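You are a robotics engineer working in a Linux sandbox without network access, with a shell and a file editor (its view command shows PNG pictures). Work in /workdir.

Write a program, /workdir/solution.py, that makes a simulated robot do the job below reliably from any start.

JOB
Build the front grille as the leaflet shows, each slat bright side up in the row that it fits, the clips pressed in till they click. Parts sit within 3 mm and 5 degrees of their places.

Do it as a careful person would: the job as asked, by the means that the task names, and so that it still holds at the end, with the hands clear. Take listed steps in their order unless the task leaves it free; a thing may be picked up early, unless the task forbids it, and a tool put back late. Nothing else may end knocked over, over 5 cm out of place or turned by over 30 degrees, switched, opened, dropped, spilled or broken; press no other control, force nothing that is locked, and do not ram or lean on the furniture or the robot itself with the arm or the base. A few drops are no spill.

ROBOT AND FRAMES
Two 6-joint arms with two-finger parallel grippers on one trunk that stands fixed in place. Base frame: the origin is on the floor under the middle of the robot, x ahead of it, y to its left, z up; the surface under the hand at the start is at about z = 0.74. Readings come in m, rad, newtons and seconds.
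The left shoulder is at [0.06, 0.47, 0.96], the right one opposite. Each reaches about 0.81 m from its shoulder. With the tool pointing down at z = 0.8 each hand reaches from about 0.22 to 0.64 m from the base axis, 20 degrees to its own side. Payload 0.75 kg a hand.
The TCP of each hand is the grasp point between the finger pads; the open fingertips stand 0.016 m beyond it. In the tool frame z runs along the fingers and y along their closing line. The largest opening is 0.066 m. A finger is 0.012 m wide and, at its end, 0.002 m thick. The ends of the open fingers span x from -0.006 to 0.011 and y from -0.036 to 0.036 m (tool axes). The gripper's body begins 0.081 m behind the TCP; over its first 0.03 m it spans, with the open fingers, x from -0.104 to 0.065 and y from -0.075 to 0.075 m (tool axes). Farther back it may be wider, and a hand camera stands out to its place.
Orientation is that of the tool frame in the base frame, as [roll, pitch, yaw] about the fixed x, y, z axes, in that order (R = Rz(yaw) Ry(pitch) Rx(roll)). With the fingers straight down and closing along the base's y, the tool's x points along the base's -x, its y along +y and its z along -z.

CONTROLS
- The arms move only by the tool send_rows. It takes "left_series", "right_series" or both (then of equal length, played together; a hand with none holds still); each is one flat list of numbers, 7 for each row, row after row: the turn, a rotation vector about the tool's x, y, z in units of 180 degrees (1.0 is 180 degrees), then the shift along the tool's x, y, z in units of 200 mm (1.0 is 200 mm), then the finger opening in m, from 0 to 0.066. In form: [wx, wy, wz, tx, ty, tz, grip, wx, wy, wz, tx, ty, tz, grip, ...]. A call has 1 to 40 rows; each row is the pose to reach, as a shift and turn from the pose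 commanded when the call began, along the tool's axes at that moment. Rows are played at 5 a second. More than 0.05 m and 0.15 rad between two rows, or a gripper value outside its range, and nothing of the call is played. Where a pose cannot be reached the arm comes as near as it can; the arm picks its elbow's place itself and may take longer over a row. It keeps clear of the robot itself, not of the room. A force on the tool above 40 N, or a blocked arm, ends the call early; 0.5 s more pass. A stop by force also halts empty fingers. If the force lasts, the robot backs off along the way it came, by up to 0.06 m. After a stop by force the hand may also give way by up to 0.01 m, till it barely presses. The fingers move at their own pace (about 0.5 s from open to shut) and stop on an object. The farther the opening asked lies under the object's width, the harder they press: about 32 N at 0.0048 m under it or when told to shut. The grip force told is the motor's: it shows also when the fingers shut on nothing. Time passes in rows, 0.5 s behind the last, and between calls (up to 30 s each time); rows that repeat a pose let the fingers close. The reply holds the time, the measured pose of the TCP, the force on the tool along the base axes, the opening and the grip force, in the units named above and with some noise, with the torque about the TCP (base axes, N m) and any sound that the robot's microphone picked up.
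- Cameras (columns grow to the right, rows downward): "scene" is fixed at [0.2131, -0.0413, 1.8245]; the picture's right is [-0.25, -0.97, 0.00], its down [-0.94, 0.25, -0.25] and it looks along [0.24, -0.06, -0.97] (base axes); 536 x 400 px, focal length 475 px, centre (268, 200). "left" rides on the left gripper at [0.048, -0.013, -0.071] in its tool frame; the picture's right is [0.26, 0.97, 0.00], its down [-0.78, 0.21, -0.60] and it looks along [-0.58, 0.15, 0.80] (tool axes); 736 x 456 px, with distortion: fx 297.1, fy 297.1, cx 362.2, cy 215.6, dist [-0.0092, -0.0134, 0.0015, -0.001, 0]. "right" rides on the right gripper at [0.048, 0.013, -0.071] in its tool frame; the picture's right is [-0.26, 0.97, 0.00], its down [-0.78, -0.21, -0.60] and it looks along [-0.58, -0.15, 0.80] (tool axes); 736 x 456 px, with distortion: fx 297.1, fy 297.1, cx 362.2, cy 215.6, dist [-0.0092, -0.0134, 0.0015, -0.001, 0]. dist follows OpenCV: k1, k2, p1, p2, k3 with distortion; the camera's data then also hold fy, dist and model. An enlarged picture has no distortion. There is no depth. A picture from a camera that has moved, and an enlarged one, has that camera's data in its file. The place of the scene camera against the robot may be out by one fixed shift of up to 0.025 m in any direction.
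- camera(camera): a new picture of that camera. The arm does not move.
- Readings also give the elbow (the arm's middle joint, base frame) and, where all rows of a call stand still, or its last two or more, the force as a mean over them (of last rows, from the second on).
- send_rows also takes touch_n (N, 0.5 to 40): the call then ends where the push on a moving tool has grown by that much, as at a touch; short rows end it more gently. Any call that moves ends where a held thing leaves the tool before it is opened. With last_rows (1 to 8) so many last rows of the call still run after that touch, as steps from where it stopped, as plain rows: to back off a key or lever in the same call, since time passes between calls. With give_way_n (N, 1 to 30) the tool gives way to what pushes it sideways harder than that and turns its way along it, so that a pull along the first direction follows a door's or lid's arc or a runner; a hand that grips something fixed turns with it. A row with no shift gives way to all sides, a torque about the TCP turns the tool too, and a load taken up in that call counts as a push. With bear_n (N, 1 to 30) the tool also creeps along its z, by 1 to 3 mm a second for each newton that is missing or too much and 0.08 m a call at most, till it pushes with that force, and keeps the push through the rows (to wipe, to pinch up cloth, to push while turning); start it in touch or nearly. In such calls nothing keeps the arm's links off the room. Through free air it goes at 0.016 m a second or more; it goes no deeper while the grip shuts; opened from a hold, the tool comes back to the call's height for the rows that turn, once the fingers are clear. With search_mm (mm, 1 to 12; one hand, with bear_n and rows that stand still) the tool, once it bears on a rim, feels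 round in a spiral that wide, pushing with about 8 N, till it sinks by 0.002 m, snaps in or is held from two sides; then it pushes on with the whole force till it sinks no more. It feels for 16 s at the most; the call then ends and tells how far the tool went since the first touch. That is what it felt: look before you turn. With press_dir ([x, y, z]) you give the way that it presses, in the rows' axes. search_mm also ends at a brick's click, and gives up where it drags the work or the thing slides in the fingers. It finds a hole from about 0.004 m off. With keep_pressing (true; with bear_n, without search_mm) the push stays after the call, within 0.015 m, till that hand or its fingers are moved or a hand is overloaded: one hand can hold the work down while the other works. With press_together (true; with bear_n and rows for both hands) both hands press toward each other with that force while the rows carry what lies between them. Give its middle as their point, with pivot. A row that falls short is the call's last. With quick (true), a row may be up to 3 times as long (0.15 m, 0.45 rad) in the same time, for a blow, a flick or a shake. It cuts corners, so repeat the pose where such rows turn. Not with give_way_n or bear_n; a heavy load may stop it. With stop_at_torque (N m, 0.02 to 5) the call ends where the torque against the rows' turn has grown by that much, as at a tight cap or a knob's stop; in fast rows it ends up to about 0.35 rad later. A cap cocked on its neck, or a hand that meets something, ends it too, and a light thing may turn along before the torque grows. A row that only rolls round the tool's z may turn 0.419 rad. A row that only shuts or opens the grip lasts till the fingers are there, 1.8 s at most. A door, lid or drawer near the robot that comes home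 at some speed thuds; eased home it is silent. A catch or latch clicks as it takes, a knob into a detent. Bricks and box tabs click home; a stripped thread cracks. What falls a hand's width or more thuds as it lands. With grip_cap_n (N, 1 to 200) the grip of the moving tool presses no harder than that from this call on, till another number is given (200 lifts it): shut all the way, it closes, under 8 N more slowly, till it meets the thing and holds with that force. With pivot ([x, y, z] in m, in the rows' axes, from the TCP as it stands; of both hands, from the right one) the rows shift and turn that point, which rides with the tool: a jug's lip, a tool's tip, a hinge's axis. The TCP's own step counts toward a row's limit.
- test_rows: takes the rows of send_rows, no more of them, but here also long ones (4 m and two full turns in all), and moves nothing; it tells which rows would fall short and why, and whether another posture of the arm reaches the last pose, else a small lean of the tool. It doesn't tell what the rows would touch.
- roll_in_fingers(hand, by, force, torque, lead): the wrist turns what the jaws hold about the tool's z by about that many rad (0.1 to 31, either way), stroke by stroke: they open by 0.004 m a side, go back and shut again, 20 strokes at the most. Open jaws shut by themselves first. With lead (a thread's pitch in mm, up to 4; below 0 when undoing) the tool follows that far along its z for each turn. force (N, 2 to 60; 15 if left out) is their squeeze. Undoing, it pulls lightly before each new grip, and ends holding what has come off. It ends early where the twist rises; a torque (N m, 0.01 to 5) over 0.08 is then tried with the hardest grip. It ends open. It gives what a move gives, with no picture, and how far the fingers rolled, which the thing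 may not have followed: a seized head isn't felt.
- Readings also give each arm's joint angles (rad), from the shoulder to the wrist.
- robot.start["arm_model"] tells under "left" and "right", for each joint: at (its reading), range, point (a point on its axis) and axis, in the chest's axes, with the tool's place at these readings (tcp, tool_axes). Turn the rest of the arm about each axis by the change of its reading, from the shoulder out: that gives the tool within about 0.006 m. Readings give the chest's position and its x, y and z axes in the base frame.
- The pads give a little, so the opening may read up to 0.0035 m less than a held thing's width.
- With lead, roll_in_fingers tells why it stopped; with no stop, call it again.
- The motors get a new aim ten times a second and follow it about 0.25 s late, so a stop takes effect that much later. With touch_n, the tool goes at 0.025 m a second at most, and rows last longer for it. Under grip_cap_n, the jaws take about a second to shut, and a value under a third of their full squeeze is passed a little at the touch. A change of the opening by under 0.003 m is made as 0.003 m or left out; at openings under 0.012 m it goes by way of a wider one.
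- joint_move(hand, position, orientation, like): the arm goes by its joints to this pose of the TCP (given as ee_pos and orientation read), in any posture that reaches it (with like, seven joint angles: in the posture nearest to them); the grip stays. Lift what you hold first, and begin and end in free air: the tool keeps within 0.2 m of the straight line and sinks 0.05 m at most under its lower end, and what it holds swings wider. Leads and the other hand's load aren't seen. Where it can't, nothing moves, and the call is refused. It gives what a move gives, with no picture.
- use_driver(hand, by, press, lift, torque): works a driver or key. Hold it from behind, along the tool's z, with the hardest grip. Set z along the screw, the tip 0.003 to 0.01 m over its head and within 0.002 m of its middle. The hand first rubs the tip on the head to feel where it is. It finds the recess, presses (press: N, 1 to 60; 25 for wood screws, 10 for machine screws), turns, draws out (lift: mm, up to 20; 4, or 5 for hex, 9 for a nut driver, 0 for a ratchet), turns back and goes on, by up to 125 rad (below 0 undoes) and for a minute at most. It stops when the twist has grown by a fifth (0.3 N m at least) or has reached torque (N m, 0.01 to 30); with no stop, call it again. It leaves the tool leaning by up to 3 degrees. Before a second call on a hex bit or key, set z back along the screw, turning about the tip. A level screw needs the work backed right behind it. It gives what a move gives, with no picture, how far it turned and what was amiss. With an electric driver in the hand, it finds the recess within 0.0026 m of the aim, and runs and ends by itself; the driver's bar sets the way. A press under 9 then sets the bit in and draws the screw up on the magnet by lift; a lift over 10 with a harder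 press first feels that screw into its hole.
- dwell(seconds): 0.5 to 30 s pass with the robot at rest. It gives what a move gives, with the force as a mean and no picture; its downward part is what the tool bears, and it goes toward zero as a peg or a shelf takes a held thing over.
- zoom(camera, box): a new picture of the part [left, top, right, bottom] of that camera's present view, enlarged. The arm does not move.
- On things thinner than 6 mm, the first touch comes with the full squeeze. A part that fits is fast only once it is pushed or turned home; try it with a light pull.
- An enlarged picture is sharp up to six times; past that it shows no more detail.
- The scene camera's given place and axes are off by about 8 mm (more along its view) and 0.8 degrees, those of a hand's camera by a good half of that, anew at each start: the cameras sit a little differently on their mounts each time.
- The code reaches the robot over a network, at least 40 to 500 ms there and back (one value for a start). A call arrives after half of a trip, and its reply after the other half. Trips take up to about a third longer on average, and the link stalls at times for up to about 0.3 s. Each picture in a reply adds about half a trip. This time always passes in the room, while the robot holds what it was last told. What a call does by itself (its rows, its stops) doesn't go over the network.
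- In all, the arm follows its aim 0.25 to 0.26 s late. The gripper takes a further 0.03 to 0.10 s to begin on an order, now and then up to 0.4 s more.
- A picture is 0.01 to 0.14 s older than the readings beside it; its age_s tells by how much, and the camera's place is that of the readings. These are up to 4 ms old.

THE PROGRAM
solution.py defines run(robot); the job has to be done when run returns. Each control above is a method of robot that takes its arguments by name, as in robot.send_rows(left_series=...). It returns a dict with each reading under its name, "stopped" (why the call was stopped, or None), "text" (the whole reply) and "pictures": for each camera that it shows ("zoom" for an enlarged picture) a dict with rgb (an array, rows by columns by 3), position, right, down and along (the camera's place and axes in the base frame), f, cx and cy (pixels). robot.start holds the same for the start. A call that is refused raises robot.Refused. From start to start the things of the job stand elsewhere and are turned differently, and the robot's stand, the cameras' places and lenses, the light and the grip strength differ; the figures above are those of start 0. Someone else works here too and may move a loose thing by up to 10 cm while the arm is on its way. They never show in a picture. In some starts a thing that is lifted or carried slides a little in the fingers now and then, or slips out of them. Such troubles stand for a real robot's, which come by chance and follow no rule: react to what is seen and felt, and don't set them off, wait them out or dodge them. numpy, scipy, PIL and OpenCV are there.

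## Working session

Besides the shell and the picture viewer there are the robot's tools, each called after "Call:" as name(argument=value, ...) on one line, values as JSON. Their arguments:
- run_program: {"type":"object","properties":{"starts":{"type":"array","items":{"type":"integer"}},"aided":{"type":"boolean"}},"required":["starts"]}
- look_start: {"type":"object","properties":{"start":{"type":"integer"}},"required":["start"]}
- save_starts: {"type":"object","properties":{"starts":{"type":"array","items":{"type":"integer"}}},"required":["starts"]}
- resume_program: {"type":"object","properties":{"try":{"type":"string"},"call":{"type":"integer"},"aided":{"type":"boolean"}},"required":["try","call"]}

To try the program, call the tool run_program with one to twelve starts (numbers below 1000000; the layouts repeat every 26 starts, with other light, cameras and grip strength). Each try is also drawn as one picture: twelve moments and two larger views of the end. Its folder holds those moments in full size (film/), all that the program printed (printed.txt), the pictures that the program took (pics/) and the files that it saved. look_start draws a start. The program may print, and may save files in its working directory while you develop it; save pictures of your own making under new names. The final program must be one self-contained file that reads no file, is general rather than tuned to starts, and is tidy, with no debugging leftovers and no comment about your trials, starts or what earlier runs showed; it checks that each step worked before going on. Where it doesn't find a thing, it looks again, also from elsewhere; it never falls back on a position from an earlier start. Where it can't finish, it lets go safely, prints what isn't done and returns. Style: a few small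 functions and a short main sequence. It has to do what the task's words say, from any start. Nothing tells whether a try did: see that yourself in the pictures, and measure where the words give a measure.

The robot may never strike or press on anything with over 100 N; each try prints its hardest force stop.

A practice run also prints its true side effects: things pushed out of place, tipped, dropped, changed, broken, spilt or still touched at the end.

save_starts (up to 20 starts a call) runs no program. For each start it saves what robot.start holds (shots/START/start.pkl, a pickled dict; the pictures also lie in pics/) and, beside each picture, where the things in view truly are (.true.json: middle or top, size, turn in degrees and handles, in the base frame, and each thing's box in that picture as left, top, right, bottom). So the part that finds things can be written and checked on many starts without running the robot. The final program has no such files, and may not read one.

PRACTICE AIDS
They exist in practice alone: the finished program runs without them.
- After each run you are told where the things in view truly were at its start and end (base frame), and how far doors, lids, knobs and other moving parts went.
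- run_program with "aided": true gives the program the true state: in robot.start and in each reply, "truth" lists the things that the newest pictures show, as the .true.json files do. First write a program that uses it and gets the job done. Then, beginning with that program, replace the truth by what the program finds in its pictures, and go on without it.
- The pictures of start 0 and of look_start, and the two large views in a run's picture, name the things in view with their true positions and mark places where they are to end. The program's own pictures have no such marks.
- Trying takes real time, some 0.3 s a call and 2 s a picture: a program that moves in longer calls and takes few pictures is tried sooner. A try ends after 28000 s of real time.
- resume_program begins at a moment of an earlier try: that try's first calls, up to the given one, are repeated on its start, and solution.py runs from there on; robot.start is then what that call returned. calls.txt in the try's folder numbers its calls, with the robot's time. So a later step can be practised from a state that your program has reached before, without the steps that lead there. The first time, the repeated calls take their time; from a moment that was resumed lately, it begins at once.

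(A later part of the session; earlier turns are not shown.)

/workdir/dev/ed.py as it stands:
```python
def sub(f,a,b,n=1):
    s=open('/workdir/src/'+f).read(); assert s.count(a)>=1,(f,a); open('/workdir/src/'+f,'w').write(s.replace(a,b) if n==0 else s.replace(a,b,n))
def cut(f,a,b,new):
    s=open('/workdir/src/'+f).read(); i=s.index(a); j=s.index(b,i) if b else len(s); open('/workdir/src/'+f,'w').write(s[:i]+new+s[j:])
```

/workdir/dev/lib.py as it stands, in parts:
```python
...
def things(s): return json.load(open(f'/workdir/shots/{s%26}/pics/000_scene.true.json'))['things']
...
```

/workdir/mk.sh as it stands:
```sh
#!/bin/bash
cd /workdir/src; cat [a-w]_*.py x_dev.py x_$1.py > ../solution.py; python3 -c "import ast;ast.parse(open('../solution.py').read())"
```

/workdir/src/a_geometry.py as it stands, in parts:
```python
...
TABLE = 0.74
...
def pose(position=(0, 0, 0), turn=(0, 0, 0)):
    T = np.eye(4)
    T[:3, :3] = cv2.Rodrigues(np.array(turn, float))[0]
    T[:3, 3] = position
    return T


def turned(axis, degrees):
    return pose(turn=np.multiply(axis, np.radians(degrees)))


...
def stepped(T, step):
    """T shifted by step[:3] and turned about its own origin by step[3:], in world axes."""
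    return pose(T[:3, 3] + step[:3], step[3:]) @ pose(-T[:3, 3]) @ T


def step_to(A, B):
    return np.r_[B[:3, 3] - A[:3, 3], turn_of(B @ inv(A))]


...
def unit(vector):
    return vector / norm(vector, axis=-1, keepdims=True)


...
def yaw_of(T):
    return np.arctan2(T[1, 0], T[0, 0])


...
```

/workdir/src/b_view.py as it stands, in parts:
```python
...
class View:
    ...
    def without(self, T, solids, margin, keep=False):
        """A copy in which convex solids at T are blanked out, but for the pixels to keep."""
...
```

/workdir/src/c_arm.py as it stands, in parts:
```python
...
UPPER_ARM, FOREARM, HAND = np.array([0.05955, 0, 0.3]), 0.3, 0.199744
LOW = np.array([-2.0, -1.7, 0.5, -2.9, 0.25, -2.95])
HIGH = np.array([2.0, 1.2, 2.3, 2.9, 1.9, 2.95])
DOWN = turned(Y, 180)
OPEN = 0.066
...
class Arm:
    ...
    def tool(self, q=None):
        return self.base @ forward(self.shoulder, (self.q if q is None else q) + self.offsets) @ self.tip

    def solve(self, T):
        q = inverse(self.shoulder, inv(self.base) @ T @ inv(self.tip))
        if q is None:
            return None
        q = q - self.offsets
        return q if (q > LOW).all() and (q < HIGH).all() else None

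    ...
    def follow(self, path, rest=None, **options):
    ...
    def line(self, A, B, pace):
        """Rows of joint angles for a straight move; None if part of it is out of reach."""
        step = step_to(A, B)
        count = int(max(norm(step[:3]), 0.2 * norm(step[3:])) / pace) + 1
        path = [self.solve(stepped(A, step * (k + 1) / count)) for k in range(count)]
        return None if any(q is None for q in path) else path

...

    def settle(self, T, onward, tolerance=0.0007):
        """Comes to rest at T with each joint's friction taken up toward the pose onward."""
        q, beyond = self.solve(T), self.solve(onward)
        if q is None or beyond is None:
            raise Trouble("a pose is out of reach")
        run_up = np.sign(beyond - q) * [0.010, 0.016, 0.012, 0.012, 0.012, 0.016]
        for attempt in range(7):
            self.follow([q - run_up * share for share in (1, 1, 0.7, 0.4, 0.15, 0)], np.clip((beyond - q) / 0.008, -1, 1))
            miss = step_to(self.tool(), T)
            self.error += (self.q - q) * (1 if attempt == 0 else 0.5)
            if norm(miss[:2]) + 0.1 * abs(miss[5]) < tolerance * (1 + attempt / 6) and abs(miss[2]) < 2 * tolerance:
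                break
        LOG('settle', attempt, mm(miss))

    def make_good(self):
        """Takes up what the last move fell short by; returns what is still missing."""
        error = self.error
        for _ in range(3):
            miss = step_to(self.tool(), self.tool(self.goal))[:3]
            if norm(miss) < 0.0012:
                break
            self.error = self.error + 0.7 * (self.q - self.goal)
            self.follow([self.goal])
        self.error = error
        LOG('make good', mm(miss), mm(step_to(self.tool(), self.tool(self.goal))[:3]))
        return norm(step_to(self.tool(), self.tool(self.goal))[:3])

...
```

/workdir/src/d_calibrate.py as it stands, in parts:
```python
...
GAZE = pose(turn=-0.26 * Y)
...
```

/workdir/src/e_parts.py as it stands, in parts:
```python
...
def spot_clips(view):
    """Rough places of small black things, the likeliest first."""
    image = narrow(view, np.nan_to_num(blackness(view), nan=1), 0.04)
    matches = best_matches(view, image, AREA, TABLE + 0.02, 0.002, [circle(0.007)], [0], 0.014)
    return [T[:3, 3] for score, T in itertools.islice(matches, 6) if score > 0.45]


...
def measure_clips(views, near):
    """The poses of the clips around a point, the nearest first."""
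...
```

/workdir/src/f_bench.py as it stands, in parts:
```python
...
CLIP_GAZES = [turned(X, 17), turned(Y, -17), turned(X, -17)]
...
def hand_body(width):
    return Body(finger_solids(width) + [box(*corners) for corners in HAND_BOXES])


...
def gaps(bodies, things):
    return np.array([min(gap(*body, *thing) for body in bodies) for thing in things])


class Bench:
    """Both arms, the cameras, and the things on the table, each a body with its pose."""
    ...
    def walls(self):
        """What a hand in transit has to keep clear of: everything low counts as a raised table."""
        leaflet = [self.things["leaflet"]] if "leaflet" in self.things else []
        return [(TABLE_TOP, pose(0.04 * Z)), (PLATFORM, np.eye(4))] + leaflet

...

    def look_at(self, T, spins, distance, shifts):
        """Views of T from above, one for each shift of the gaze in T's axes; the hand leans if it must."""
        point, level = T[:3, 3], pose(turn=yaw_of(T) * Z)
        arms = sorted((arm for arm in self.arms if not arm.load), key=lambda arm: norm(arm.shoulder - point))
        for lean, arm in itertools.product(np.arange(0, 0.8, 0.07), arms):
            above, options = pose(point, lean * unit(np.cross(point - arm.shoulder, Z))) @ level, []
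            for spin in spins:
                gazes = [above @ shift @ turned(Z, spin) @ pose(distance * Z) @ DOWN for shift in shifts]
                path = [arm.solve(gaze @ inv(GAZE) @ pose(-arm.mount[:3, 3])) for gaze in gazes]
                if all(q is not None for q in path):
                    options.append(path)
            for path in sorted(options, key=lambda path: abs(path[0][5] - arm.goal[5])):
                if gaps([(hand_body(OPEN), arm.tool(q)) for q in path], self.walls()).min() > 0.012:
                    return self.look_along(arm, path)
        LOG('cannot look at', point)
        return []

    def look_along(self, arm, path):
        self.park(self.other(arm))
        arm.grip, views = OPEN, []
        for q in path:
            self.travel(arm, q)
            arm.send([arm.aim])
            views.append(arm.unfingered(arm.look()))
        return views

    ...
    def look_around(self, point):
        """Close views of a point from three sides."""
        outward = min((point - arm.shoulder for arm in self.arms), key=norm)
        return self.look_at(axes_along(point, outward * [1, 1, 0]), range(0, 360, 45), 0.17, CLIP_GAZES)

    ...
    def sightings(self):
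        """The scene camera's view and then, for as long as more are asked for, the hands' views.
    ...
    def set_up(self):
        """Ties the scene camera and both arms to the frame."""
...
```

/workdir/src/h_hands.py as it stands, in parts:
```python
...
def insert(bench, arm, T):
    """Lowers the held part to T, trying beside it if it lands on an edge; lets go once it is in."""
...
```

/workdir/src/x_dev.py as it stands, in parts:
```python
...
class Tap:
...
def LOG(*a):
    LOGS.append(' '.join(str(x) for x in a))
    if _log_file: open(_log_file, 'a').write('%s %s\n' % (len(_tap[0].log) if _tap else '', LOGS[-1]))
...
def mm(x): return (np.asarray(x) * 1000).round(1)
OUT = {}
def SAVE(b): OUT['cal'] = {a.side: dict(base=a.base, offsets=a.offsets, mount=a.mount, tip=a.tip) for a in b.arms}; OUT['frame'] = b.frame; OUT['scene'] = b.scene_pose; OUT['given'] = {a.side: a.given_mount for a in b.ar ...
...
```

Call:
run_program(starts=[13,14], aided=true)

```text
start 13: the program ran to its end; ended at 423 s after 114 calls; force stops 0; side effects: none; picture: runs/030_start13/film.png
truly, at the start (base frame, m): grille frame middle [0.414, 0.022, 0.755], turned 77.0 degrees; shortest grille slat middle [0.49, 0.385, 0.76], turned 0.0 degrees; short grille slat middle [0.49, 0.505, 0.76], turned 0.0 degrees; medium grille slat middle [0.49, 0.345, 0.76], turned 0.0 degrees; long grille slat middle [0.49, 0.425, 0.76], turned 0.0 degrees; longest grille slat middle [0.49, 0.465, 0.76], turned 0.0 degrees; grille surround middle [0.475, -0.321, 0.747], turned -171.0 degrees; push clip middle [0.604, 0.241, 0.747], turned -50.0 degrees; push clip middle [0.62, 0.127, 0.766], turned -90.0 degrees; push clip middle [0.618, 0.057, 0.752], turned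 7.0 degrees; push clip middle [0.609, -0.03, 0.747], turned 60.0 degrees; slat rest middle [0.49, 0.425, 0.746], turned 0.0 degrees; clip stand middle [0.62, 0.1, 0.757], turned -90.0 degrees
truly, at the end (base frame, m): grille frame middle [0.414, 0.022, 0.755], turned 77.0 degrees; shortest grille slat middle [0.49, 0.385, 0.76], turned 0.0 degrees; short grille slat middle [0.49, 0.505, 0.76], turned 0.0 degrees; medium grille slat middle [0.49, 0.345, 0.76], turned 0.0 degrees; long grille slat middle [0.49, 0.425, 0.76], turned 0.0 degrees; longest grille slat middle [0.49, 0.465, 0.76], turned 0.0 degrees; grille surround middle [0.475, -0.321, 0.747], turned -171.0 degrees; push clip middle [0.604, 0.241, 0.747], turned -50.0 degrees; push clip middle [0.62, 0.127, 0.766], turned -90.0 degrees; push clip middle [0.618, 0.057, 0.752], turned 7.0 degrees; push clip middle [0.609, -0.03, 0.747], turned 60.0 degrees; clip stand middle [0.62, 0.1, 0.757], turned -90.0 degrees; leaflet middle [0.844, 0.1, 0.873], turned -90.0 degrees

start 14: the program ran to its end; ended at 431 s after 114 calls; force stops 0; side effects: none; picture: runs/030_start14/film.png
truly, at the start (base frame, m): grille frame middle [0.401, -0.049, 0.755], turned -85.0 degrees; shortest grille slat middle [0.461, 0.256, 0.76], turned 1.0 degrees; short grille slat middle [0.484, 0.445, 0.748], turned -19.0 degrees; medium grille slat middle [0.476, 0.215, 0.76], turned -176.0 degrees; long grille slat middle [0.461, 0.296, 0.76], turned 1.0 degrees; longest grille slat middle [0.536, 0.328, 0.76], turned 179.0 degrees; grille surround middle [0.381, -0.495, 0.747], turned 74.0 degrees; push clip middle [0.592, 0.118, 0.747], turned 68.0 degrees; push clip middle [0.583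, -0.041, 0.752], turned -175.0 degrees; push clip middle [0.638, -0.118, 0.752], turned 93.0 degrees; push clip middle [0.646, -0.165, 0.766], turned -66.0 degrees; slat rest middle [0.461, 0.296, 0.746], turned 1.0 degrees; clip stand middle [0.612, -0.09, 0.757], turned -66.0 degrees
truly, at the end (base frame, m): grille frame middle [0.401, -0.049, 0.755], turned -85.0 degrees; shortest grille slat middle [0.461, 0.256, 0.76], turned 1.0 degrees; short grille slat middle [0.484, 0.445, 0.748], turned -19.0 degrees; medium grille slat middle [0.476, 0.215, 0.76], turned -176.0 degrees; long grille slat middle [0.461, 0.296, 0.76], turned 1.0 degrees; longest grille slat middle [0.536, 0.328, 0.76], turned 179.0 degrees; grille surround middle [0.381, -0.495, 0.747], turned 74.0 degrees; push clip middle [0.592, 0.118, 0.747], turned 68.0 degrees; push clip middle [0.583, -0.041, 0.752], turned -175.0 degrees; clip stand middle [0.612, -0.09, 0.757], turned -66.0 degrees; leaflet middle [0.813, 0.038, 0.873], turned -94.0 degrees; slat rest middle [0.461, 0.296, 0.746], turned 1.0 degrees
```

```bash
cd /workdir; cat runs/030_start13/log.txt runs/030_start14/log.txt | tr -s ' '
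```

```text
11 A mean [-0.8 1. 3. 5.7 -6.2 -1.7] sd [1.2 3.6 5.9 1.4 2.7 3.2] tip sd [0.7 1. 0.8]
14 creep [-0.7 1. -0.3 0.5 1. -0.3]
22 B mean [-0.4 2.2 3. 3.9 -6.3 -1.4] sd [1. 2.1 4.2 3.2 3. 3.9] tip sd [0.5 0.8 1.1]
25 creep [-0.7 1.7 -3.3 1.6 2.7 -0. ]
33 C mean [-2. 1.6 2.8 6.4 -7. -3.5] sd [0.9 3.3 4.4 2. 3.5 3.1] tip sd [0.4 0.6 1.3]
36 creep [-0.5 0. 0.6 -0.1 -0.8 -0. ]
44 D mean [ 0.1 2.2 -0.9 3.1 -1. 0.9] sd [1.4 3.7 5.7 1.5 6.7 3.5] tip sd [0.7 0.5 2.4]
47 creep [ 0.2 -3.1 4.9 -0.9 -4.4 -0.3]
55 E mean [-1.9 -1.8 5.9 4.6 -7.2 0. ] sd [1.5 2.4 2.7 1.7 2.6 3.4] tip sd [0.5 0.6 0.7]
58 creep [ 0.1 0.2 3.5 -1.9 -1.7 0.6]
67 A mean [-2.5 1. 1.2 -1.2 -2. -2.4] sd [1.2 2.4 3.5 3.9 3.3 3.9] tip sd [0.5 0.7 1. ]
70 creep [-1.4 1.6 0.2 6.2 1.2 -6.5]
78 B mean [-1.5 2.1 2.5 -1. -4.4 -3. ] sd [1.3 1.9 2.4 4.5 3.3 3.3] tip sd [0.6 0.8 1.2]
81 creep [-0.8 0.3 2.1 2.4 1.1 -3.4]
89 C mean [-2.4 2.8 1.4 -0.3 -1.2 -3.3] sd [1. 1.2 3.8 4.4 3.5 4.3] tip sd [0.5 0.5 1.1]
92 creep [-0. -0.2 4.2 2. -6.5 -1.2]
100 D mean [-0. 0.1 -3.2 -4.7 -0.4 2.3] sd [1. 4.7 3.9 6.1 2.4 4.6] tip sd [0.6 0.9 2.8]
103 creep [-0.6 0.8 -2.2 1.7 2.4 -2.7]
111 E mean [-2.5 5.3 -6.2 -2.7 -0.8 -0.7] sd [1.4 4.4 7.8 3.5 5.8 2.8] tip sd [0.7 0.9 1.3]
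114 creep [-0.7 2.5 -3.5 2.3 2.7 -2.1]
11 A mean [-0.2 3.2 1.9 5.6 -3.5 -3.9] sd [1.4 2.2 6. 2. 3.6 3. ] tip sd [0.8 1.1 1.6]
14 creep [ 0.2 2.4 -2.1 -1.6 1.9 1.2]
22 B mean [ 0.7 3.6 3.3 4.1 -3.2 -0.7] sd [0.9 2.7 5.1 2.1 4. 3. ] tip sd [0.5 0.7 1.4]
25 creep [-0.4 -0.1 1.3 -0.2 -1.1 0.3]
33 C mean [-0.7 1.9 4.4 4.6 -7.8 -2.3] sd [0.5 2.6 4.4 2. 4.8 2.5] tip sd [0.4 0.7 1. ]
36 creep [-0.6 -0.5 3. -0.4 -2.4 0.9]
44 D mean [-0.1 1.4 -1.1 4.8 -1.2 -0.3] sd [1.4 2.9 4.5 1.4 4.4 2. ] tip sd [0.6 0.8 1.3]
47 creep [-0.2 -1.3 1.9 -0.7 -2.5 0.3]
55 E mean [-0.5 2.8 -0.4 4.4 -5.9 -2.1] sd [1. 2.7 4.3 1.5 3.4 2.7] tip sd [0.3 0.6 0.6]
58 creep [-0.5 -0. 0.9 0.4 -0.2 -1.7]
67 A mean [ 0.6 2.6 2.2 -2.2 -4. -3.5] sd [0.7 1.1 5.6 4.2 3.7 4.7] tip sd [0.8 0.6 1.7]
70 creep [-0.3 1.2 -0.9 -2. 1.2 1.1]
78 B mean [-0.5 4.1 -2.4 -2.6 -1.2 -4.1] sd [0.8 1.8 3.2 3.9 3.3 4.3] tip sd [0.2 0.3 0.9]
81 creep [-0.3 1.1 -0.8 -1.6 1.8 2. ]
89 C mean [ 0.4 2.8 3.1 -4.3 -3.1 1.1] sd [1.2 1.5 1.6 5.4 3.1 4.1] tip sd [0.5 0.6 1.6]
92 creep [-0.5 0.6 -0.2 0.8 -0.2 -1.1]
100 D mean [-0.5 1.5 -4.6 -8.1 2.2 4.4] sd [1.3 2.7 3.6 4.6 4.8 4. ] tip sd [0.7 0.8 1.3]
103 creep [-0.3 0.8 -3.9 0.3 3.8 -0.9]
111 E mean [-0.9 4. -4.6 -5.4 0.8 0.1] sd [1.3 2.6 4.8 5. 4.6 4.8] tip sd [0.5 0.6 0.9]
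114 creep [-0.6 1.5 -0.5 1.2 -0.6 -1.7]
```

```bash
cd /workdir && cat dev/ed.py && python3 - <<'E'
import sys; sys.path.insert(0,'dev')
from ed import *
cut('f_bench','    def look_at(self','    def look_along','''    def look_at(self, T, spins, distance, shifts, gazes=(GAZE,)):
        """Views of T from above, one for each shift of the gaze in T's axes; the hand leans if it must."""
        point, level = T[:3, 3], pose(turn=yaw_of(T) * Z)
        arms = sorted((arm for arm in self.arms if not arm.load), key=lambda arm: norm(arm.shoulder - point))
        for lean, gaze, arm in itertools.product(np.arange(0, 0.8, 0.07), gazes, arms):
            above, options = pose(point, lean * unit(np.cross(point - arm.shoulder, Z))) @ level, []
            for spin in spins:
                eyes = [above @ shift @ turned(Z, spin) @ pose(distance * Z) @ DOWN for shift in shifts]
                path = [arm.solve(eye @ inv(gaze) @ pose(-arm.mount[:3, 3])) for eye in eyes]
                if all(q is not None for q in path):
                    options.append(path)
            for path in sorted(options, key=lambda path: abs(path[0][5] - arm.goal[5])):
                if gaps([(hand_body(OPEN), arm.tool(q)) for q in path], self.walls()).min() > 0.012:
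                    return self.look_along(arm, path)
        LOG('cannot look at', point)
        return []

''')
sub('f_bench','range(0, 360, 45), 0.17, CLIP_GAZES)','range(0, 360, 45), 0.17, CLIP_GAZES,\n                            (GAZE, turned(Y, -35), turned(Y, -52)))')
cut('c_arm','        for attempt in range(7):','    def make_good','''        for count in (1, 2, 3):
            self.follow([q - run_up * share for share in (1, 1, 0.7, 0.4, 0.15, 0)], np.clip((beyond - q) / 0.008, -1, 1))
            self.error = self.error + (self.q - q) / count
        LOG('settle', mm(step_to(self.tool(), T)))

''')
sub('c_arm','def settle(self, T, onward, tolerance=0.0007)','def settle(self, T, onward)')
sub('c_arm','LOW = np.array([-2.0, -1.7, 0.5, -2.9, 0.25, -2.95])\nHIGH = np.array([2.0, 1.2, 2.3, 2.9, 1.9, 2.95])','LOW = np.array([-2.0, -1.7, 0.5, -2.9, 0.25, -2.95])\nHIGH = np.array([2.0, 1.2, 2.3, 2.9, 1.9, 2.95])\nLEEWAY = np.array([0.1, 0.01, 0.25, 0.08, 0.1, 0.06])')
sub('c_arm','def solve(self, T):','def solve(self, T, leeway=0):')
sub('c_arm','(q > LOW).all() and (q < HIGH).all()','(q > LOW - leeway).all() and (q < HIGH + leeway).all()')
sub('c_arm','self.solve(stepped(A, step * (k + 1) / count))','self.solve(stepped(A, step * (k + 1) / count), LEEWAY)')
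sub('c_arm','q, beyond = self.solve(T), self.solve(onward)','q, beyond = self.solve(T, LEEWAY), self.solve(onward, LEEWAY)')
E
cat > src/x_look.py <<'E'
def go(b):
    OUT['clips'] = []
    view = next(b.sightings()); OUT['things'] = {k: (v[0].solids, v[1]) for k, v in b.things.items()}
    places = spot_clips(view); LOG('spots', mm(places))
    for place in places[:4]:
        views = b.look_around(np.r_[place[:2], TABLE + 0.02])
        OUT['clips'].append((place, views and measure_clips([v.without(b.frame, b.grille, 1) for v in views], place)))
def run(robot):
    robot = Tap(robot)
    try: b = Bench(robot); b.set_up(); SAVE(b); go(b)
    except Trouble as t: print('NOT DONE', t)
    except Exception:
        import traceback; t = traceback.format_exc(); LOG(t); print(t[-250:])
    finally:
        OUT['log'] = robot.log; pickle.dump(OUT, open('out.pkl', 'wb'))
E
./mk.sh look; cd dev; python3 - <<'E'
from lib import *
for s in range(26):
    t=things(s); st=[x for x in t if 'stand' in x['name']]; c=[x for x in t if 'push clip' in x['name']]
    print(s,len(c),'stand',st and st[0]['middle'][:2],[ (round(x['middle'][0],2),round(x['middle'][1],2),int(x['middle'][2]*1000-740)) for x in c if x['middle'][2]<0.76])
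E
```

```text
def sub(f,a,b,n=1):
    s=open('/workdir/src/'+f).read(); assert s.count(a)>=1,(f,a); open('/workdir/src/'+f,'w').write(s.replace(a,b) if n==0 else s.replace(a,b,n))
def cut(f,a,b,new):
    s=open('/workdir/src/'+f).read(); i=s.index(a); j=s.index(b,i) if b else len(s); open('/workdir/src/'+f,'w').write(s[:i]+new+s[j:])Traceback (most recent call last):
  File "<stdin>", line 3, in <module>
  File "/workdir/dev/ed.py", line 4, in cut
    s=open('/workdir/src/'+f).read(); i=s.index(a); j=s.index(b,i) if b else len(s); open('/workdir/src/'+f,'w').write(s[:i]+new+s[j:])
      ~~~~^^^^^^^^^^^^^^^^^^^
FileNotFoundError: [Errno 2] No such file or directory: '/workdir/src/f_bench'
Traceback (most recent call last):
  File "<stdin>", line 4, in <module>
KeyError: 'middle'
```

```bash
cd /workdir && cat > dev/ed.py <<'E'
import glob
def path(f): return glob.glob('/workdir/src/'+f+'*')[0]
def sub(f,a,b,n=1):
    s=open(path(f)).read(); assert s.count(a)>=1,(f,a); open(path(f),'w').write(s.replace(a,b) if n==0 else s.replace(a,b,n))
def cut(f,a,b,new):
    s=open(path(f)).read(); i=s.index(a); j=s.index(b,i) if b else len(s); open(path(f),'w').write(s[:i]+new+s[j:])
E
python3 - <<'E'
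import sys; sys.path.insert(0,'dev')
from ed import *
cut('f_bench','    def look_at(self','    def look_along','''    def look_at(self, T, spins, distance, shifts, gazes=(GAZE,)):
        """Views of T from above, one for each shift of the gaze in T's axes; the hand leans if it must."""
        point, level = T[:3, 3], pose(turn=yaw_of(T) * Z)
        arms = sorted((arm for arm in self.arms if not arm.load), key=lambda arm: norm(arm.shoulder - point))
        for lean, gaze, arm in itertools.product(np.arange(0, 0.8, 0.07), gazes, arms):
            above, options = pose(point, lean * unit(np.cross(point - arm.shoulder, Z))) @ level, []
            for spin in spins:
                eyes = [above @ shift @ turned(Z, spin) @ pose(distance * Z) @ DOWN for shift in shifts]
                path = [arm.solve(eye @ inv(gaze) @ pose(-arm.mount[:3, 3])) for eye in eyes]
                if all(q is not None for q in path):
                    options.append(path)
            for path in sorted(options, key=lambda path: abs(path[0][5] - arm.goal[5])):
                if gaps([(hand_body(OPEN), arm.tool(q)) for q in path], self.walls()).min() > 0.012:
                    return self.look_along(arm, path)
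        LOG('cannot look at', point)
        return []

''')
sub('f_bench','range(0, 360, 45), 0.17, CLIP_GAZES)','range(0, 360, 45), 0.17, CLIP_GAZES,\n                            (GAZE, turned(Y, -35), turned(Y, -52)))')
cut('c_arm','        for attempt in range(7):','    def make_good','''        for count in (1, 2, 3):
            self.follow([q - run_up * share for share in (1, 1, 0.7, 0.4, 0.15, 0)], np.clip((beyond - q) / 0.008, -1, 1))
            self.error = self.error + (self.q - q) / count
        LOG('settle', mm(step_to(self.tool(), T)))

''')
sub('c_arm','def settle(self, T, onward, tolerance=0.0007)','def settle(self, T, onward)')
sub('c_arm','LOW = np.array([-2.0, -1.7, 0.5, -2.9, 0.25, -2.95])\nHIGH = np.array([2.0, 1.2, 2.3, 2.9, 1.9, 2.95])','LOW = np.array([-2.0, -1.7, 0.5, -2.9, 0.25, -2.95])\nHIGH = np.array([2.0, 1.2, 2.3, 2.9, 1.9, 2.95])\nLEEWAY = np.array([0.1, 0.015, 0.25, 0.08, 0.1, 0.06])')
sub('c_arm','def solve(self, T):','def solve(self, T, leeway=0):')
sub('c_arm','(q > LOW).all() and (q < HIGH).all()','(q > LOW - leeway).all() and (q < HIGH + leeway).all()')
sub('c_arm','self.solve(stepped(A, step * (k + 1) / count))','self.solve(stepped(A, step * (k + 1) / count), LEEWAY)')
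sub('c_arm','q, beyond = self.solve(T), self.solve(onward)','q, beyond = self.solve(T, LEEWAY), self.solve(onward, LEEWAY)')
E
./mk.sh look; cd dev; python3 - <<'E'
from lib import *
print(things(0)[6])
E
```

```text
{'name': 'grille surround', 'centre': [0.455, -0.505, 0.747], 'size': [0.372, 0.19, 0.015], 'yaw': -176.0, 'tilt': 0, 'foot_top_z': [0.74, 0.755], 'box': [375, 82, 485, 232]}
```

```bash
cd /workdir/dev; python3 - <<'E'
from lib import *
print([x for x in things(0) if 'clip' in x['name']][:3])
for s in range(26):
    t=things(s); st=[x for x in t if 'stand' in x['name']]; c=[x for x in t if 'push clip' in x['name']]
    print(s,len(c),'stand',st and st[0]['centre'][:2],[ (round(x['centre'][0],2),round(x['centre'][1],2),round(x['centre'][2]*1000-740)) for x in c if x['centre'][2]<0.76])
E
```

```text
[{'name': 'push clip', 'centre': [0.567, 0.02, 0.747], 'size': [0.018, 0.018, 0.038], 'yaw': -119.0, 'tilt': 77, 'foot_top_z': [0.734, 0.76], 'box': [189, 165, 205, 175]}, {'name': 'push clip', 'centre': [0.57, -0.123, 0.766], 'size': [0.018, 0.018, 0.038], 'yaw': -90.0, 'tilt': 0, 'foot_top_z': [0.747, 0.784], 'box': [251, 147, 259, 156]}, {'name': 'push clip', 'centre': [0.57, -0.195, 0.752], 'size': [0.018, 0.018, 0.038], 'yaw': 171.0, 'tilt': 77, 'foot_top_z': [0.739, 0.765], 'box': [280, 140, 288, 156]}]
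0 4 stand [0.57, -0.15] [(0.57, 0.02, 7), (0.57, -0.2, 12), (0.65, -0.17, 7)]
1 4 stand [0.566, -0.077] [(0.57, -0.07, 12), (0.64, -0.25, 7)]
2 4 stand [0.548, -0.027] [(0.57, 0.11, 7)]
3 1 stand [] [(0.64, 0.03, 7)]
4 4 stand [0.577, -0.119] [(0.62, 0.03, 7), (0.58, -0.11, 12), (0.59, -0.26, 7)]
5 4 stand [0.614, -0.103] [(0.58, -0.26, 7)]
6 3 stand [0.62, -0.1] [(0.6, 0.0, 9), (0.58, -0.24, 7), (0.62, -0.26, 7)]
7 4 stand [0.638, -0.125] [(0.62, 0.06, 7)]
8 4 stand [0.644, -0.122] [(0.58, 0.01, 7), (0.64, -0.11, 12), (0.64, -0.14, 12), (0.62, -0.21, 12)]
9 4 stand [0.549, -0.042] [(0.54, 0.1, 7)]
10 4 stand [0.611, 0.009] [(0.6, 0.15, 7), (0.6, 0.05, 12)]
11 3 stand [0.598, -0.203] [(0.57, -0.05, 7), (0.63, -0.26, 12)]
12 4 stand [0.599, -0.085] [(0.6, 0.05, 7), (0.58, -0.05, 12)]
13 4 stand [0.62, 0.1] [(0.6, 0.24, 7), (0.62, 0.06, 12), (0.61, -0.03, 7)]
14 4 stand [0.612, -0.09] [(0.59, 0.12, 7), (0.58, -0.04, 12), (0.64, -0.12, 12)]
15 4 stand [0.587, 0.069] [(0.59, 0.22, 7), (0.56, -0.04, 9)]
16 4 stand [0.623, -0.238] [(0.61, -0.03, 7), (0.63, -0.19, 12)]
17 4 stand [0.617, -0.126] [(0.64, 0.08, 7), (0.61, -0.24, 9)]
18 4 stand [0.578, 0.011] [(0.57, 0.07, 12), (0.58, 0.0, 12)]
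19 4 stand [0.599, 0.006] [(0.58, 0.1, 12)]
20 4 stand [0.638, -0.172] [(0.6, 0.04, 7), (0.65, -0.11, 12), (0.62, -0.2, 12)]
21 4 stand [0.57, -0.15] [(0.64, -0.08, 7), (0.56, -0.1, 12), (0.66, -0.18, 7)]
22 1 stand [] [(0.56, 0.09, 7)]
23 4 stand [0.599, -0.018] [(0.52, 0.12, 7), (0.58, -0.01, 9), (0.63, -0.12, 9), (0.62, -0.19, 7)]
24 4 stand [0.567, 0.03] [(0.55, 0.04, 12), (0.57, -0.02, 12), (0.58, -0.14, 7)]
25 4 stand [0.578, -0.035] [(0.54, 0.1, 7), (0.58, 0.04, 12), (0.6, -0.2, 7)]
```

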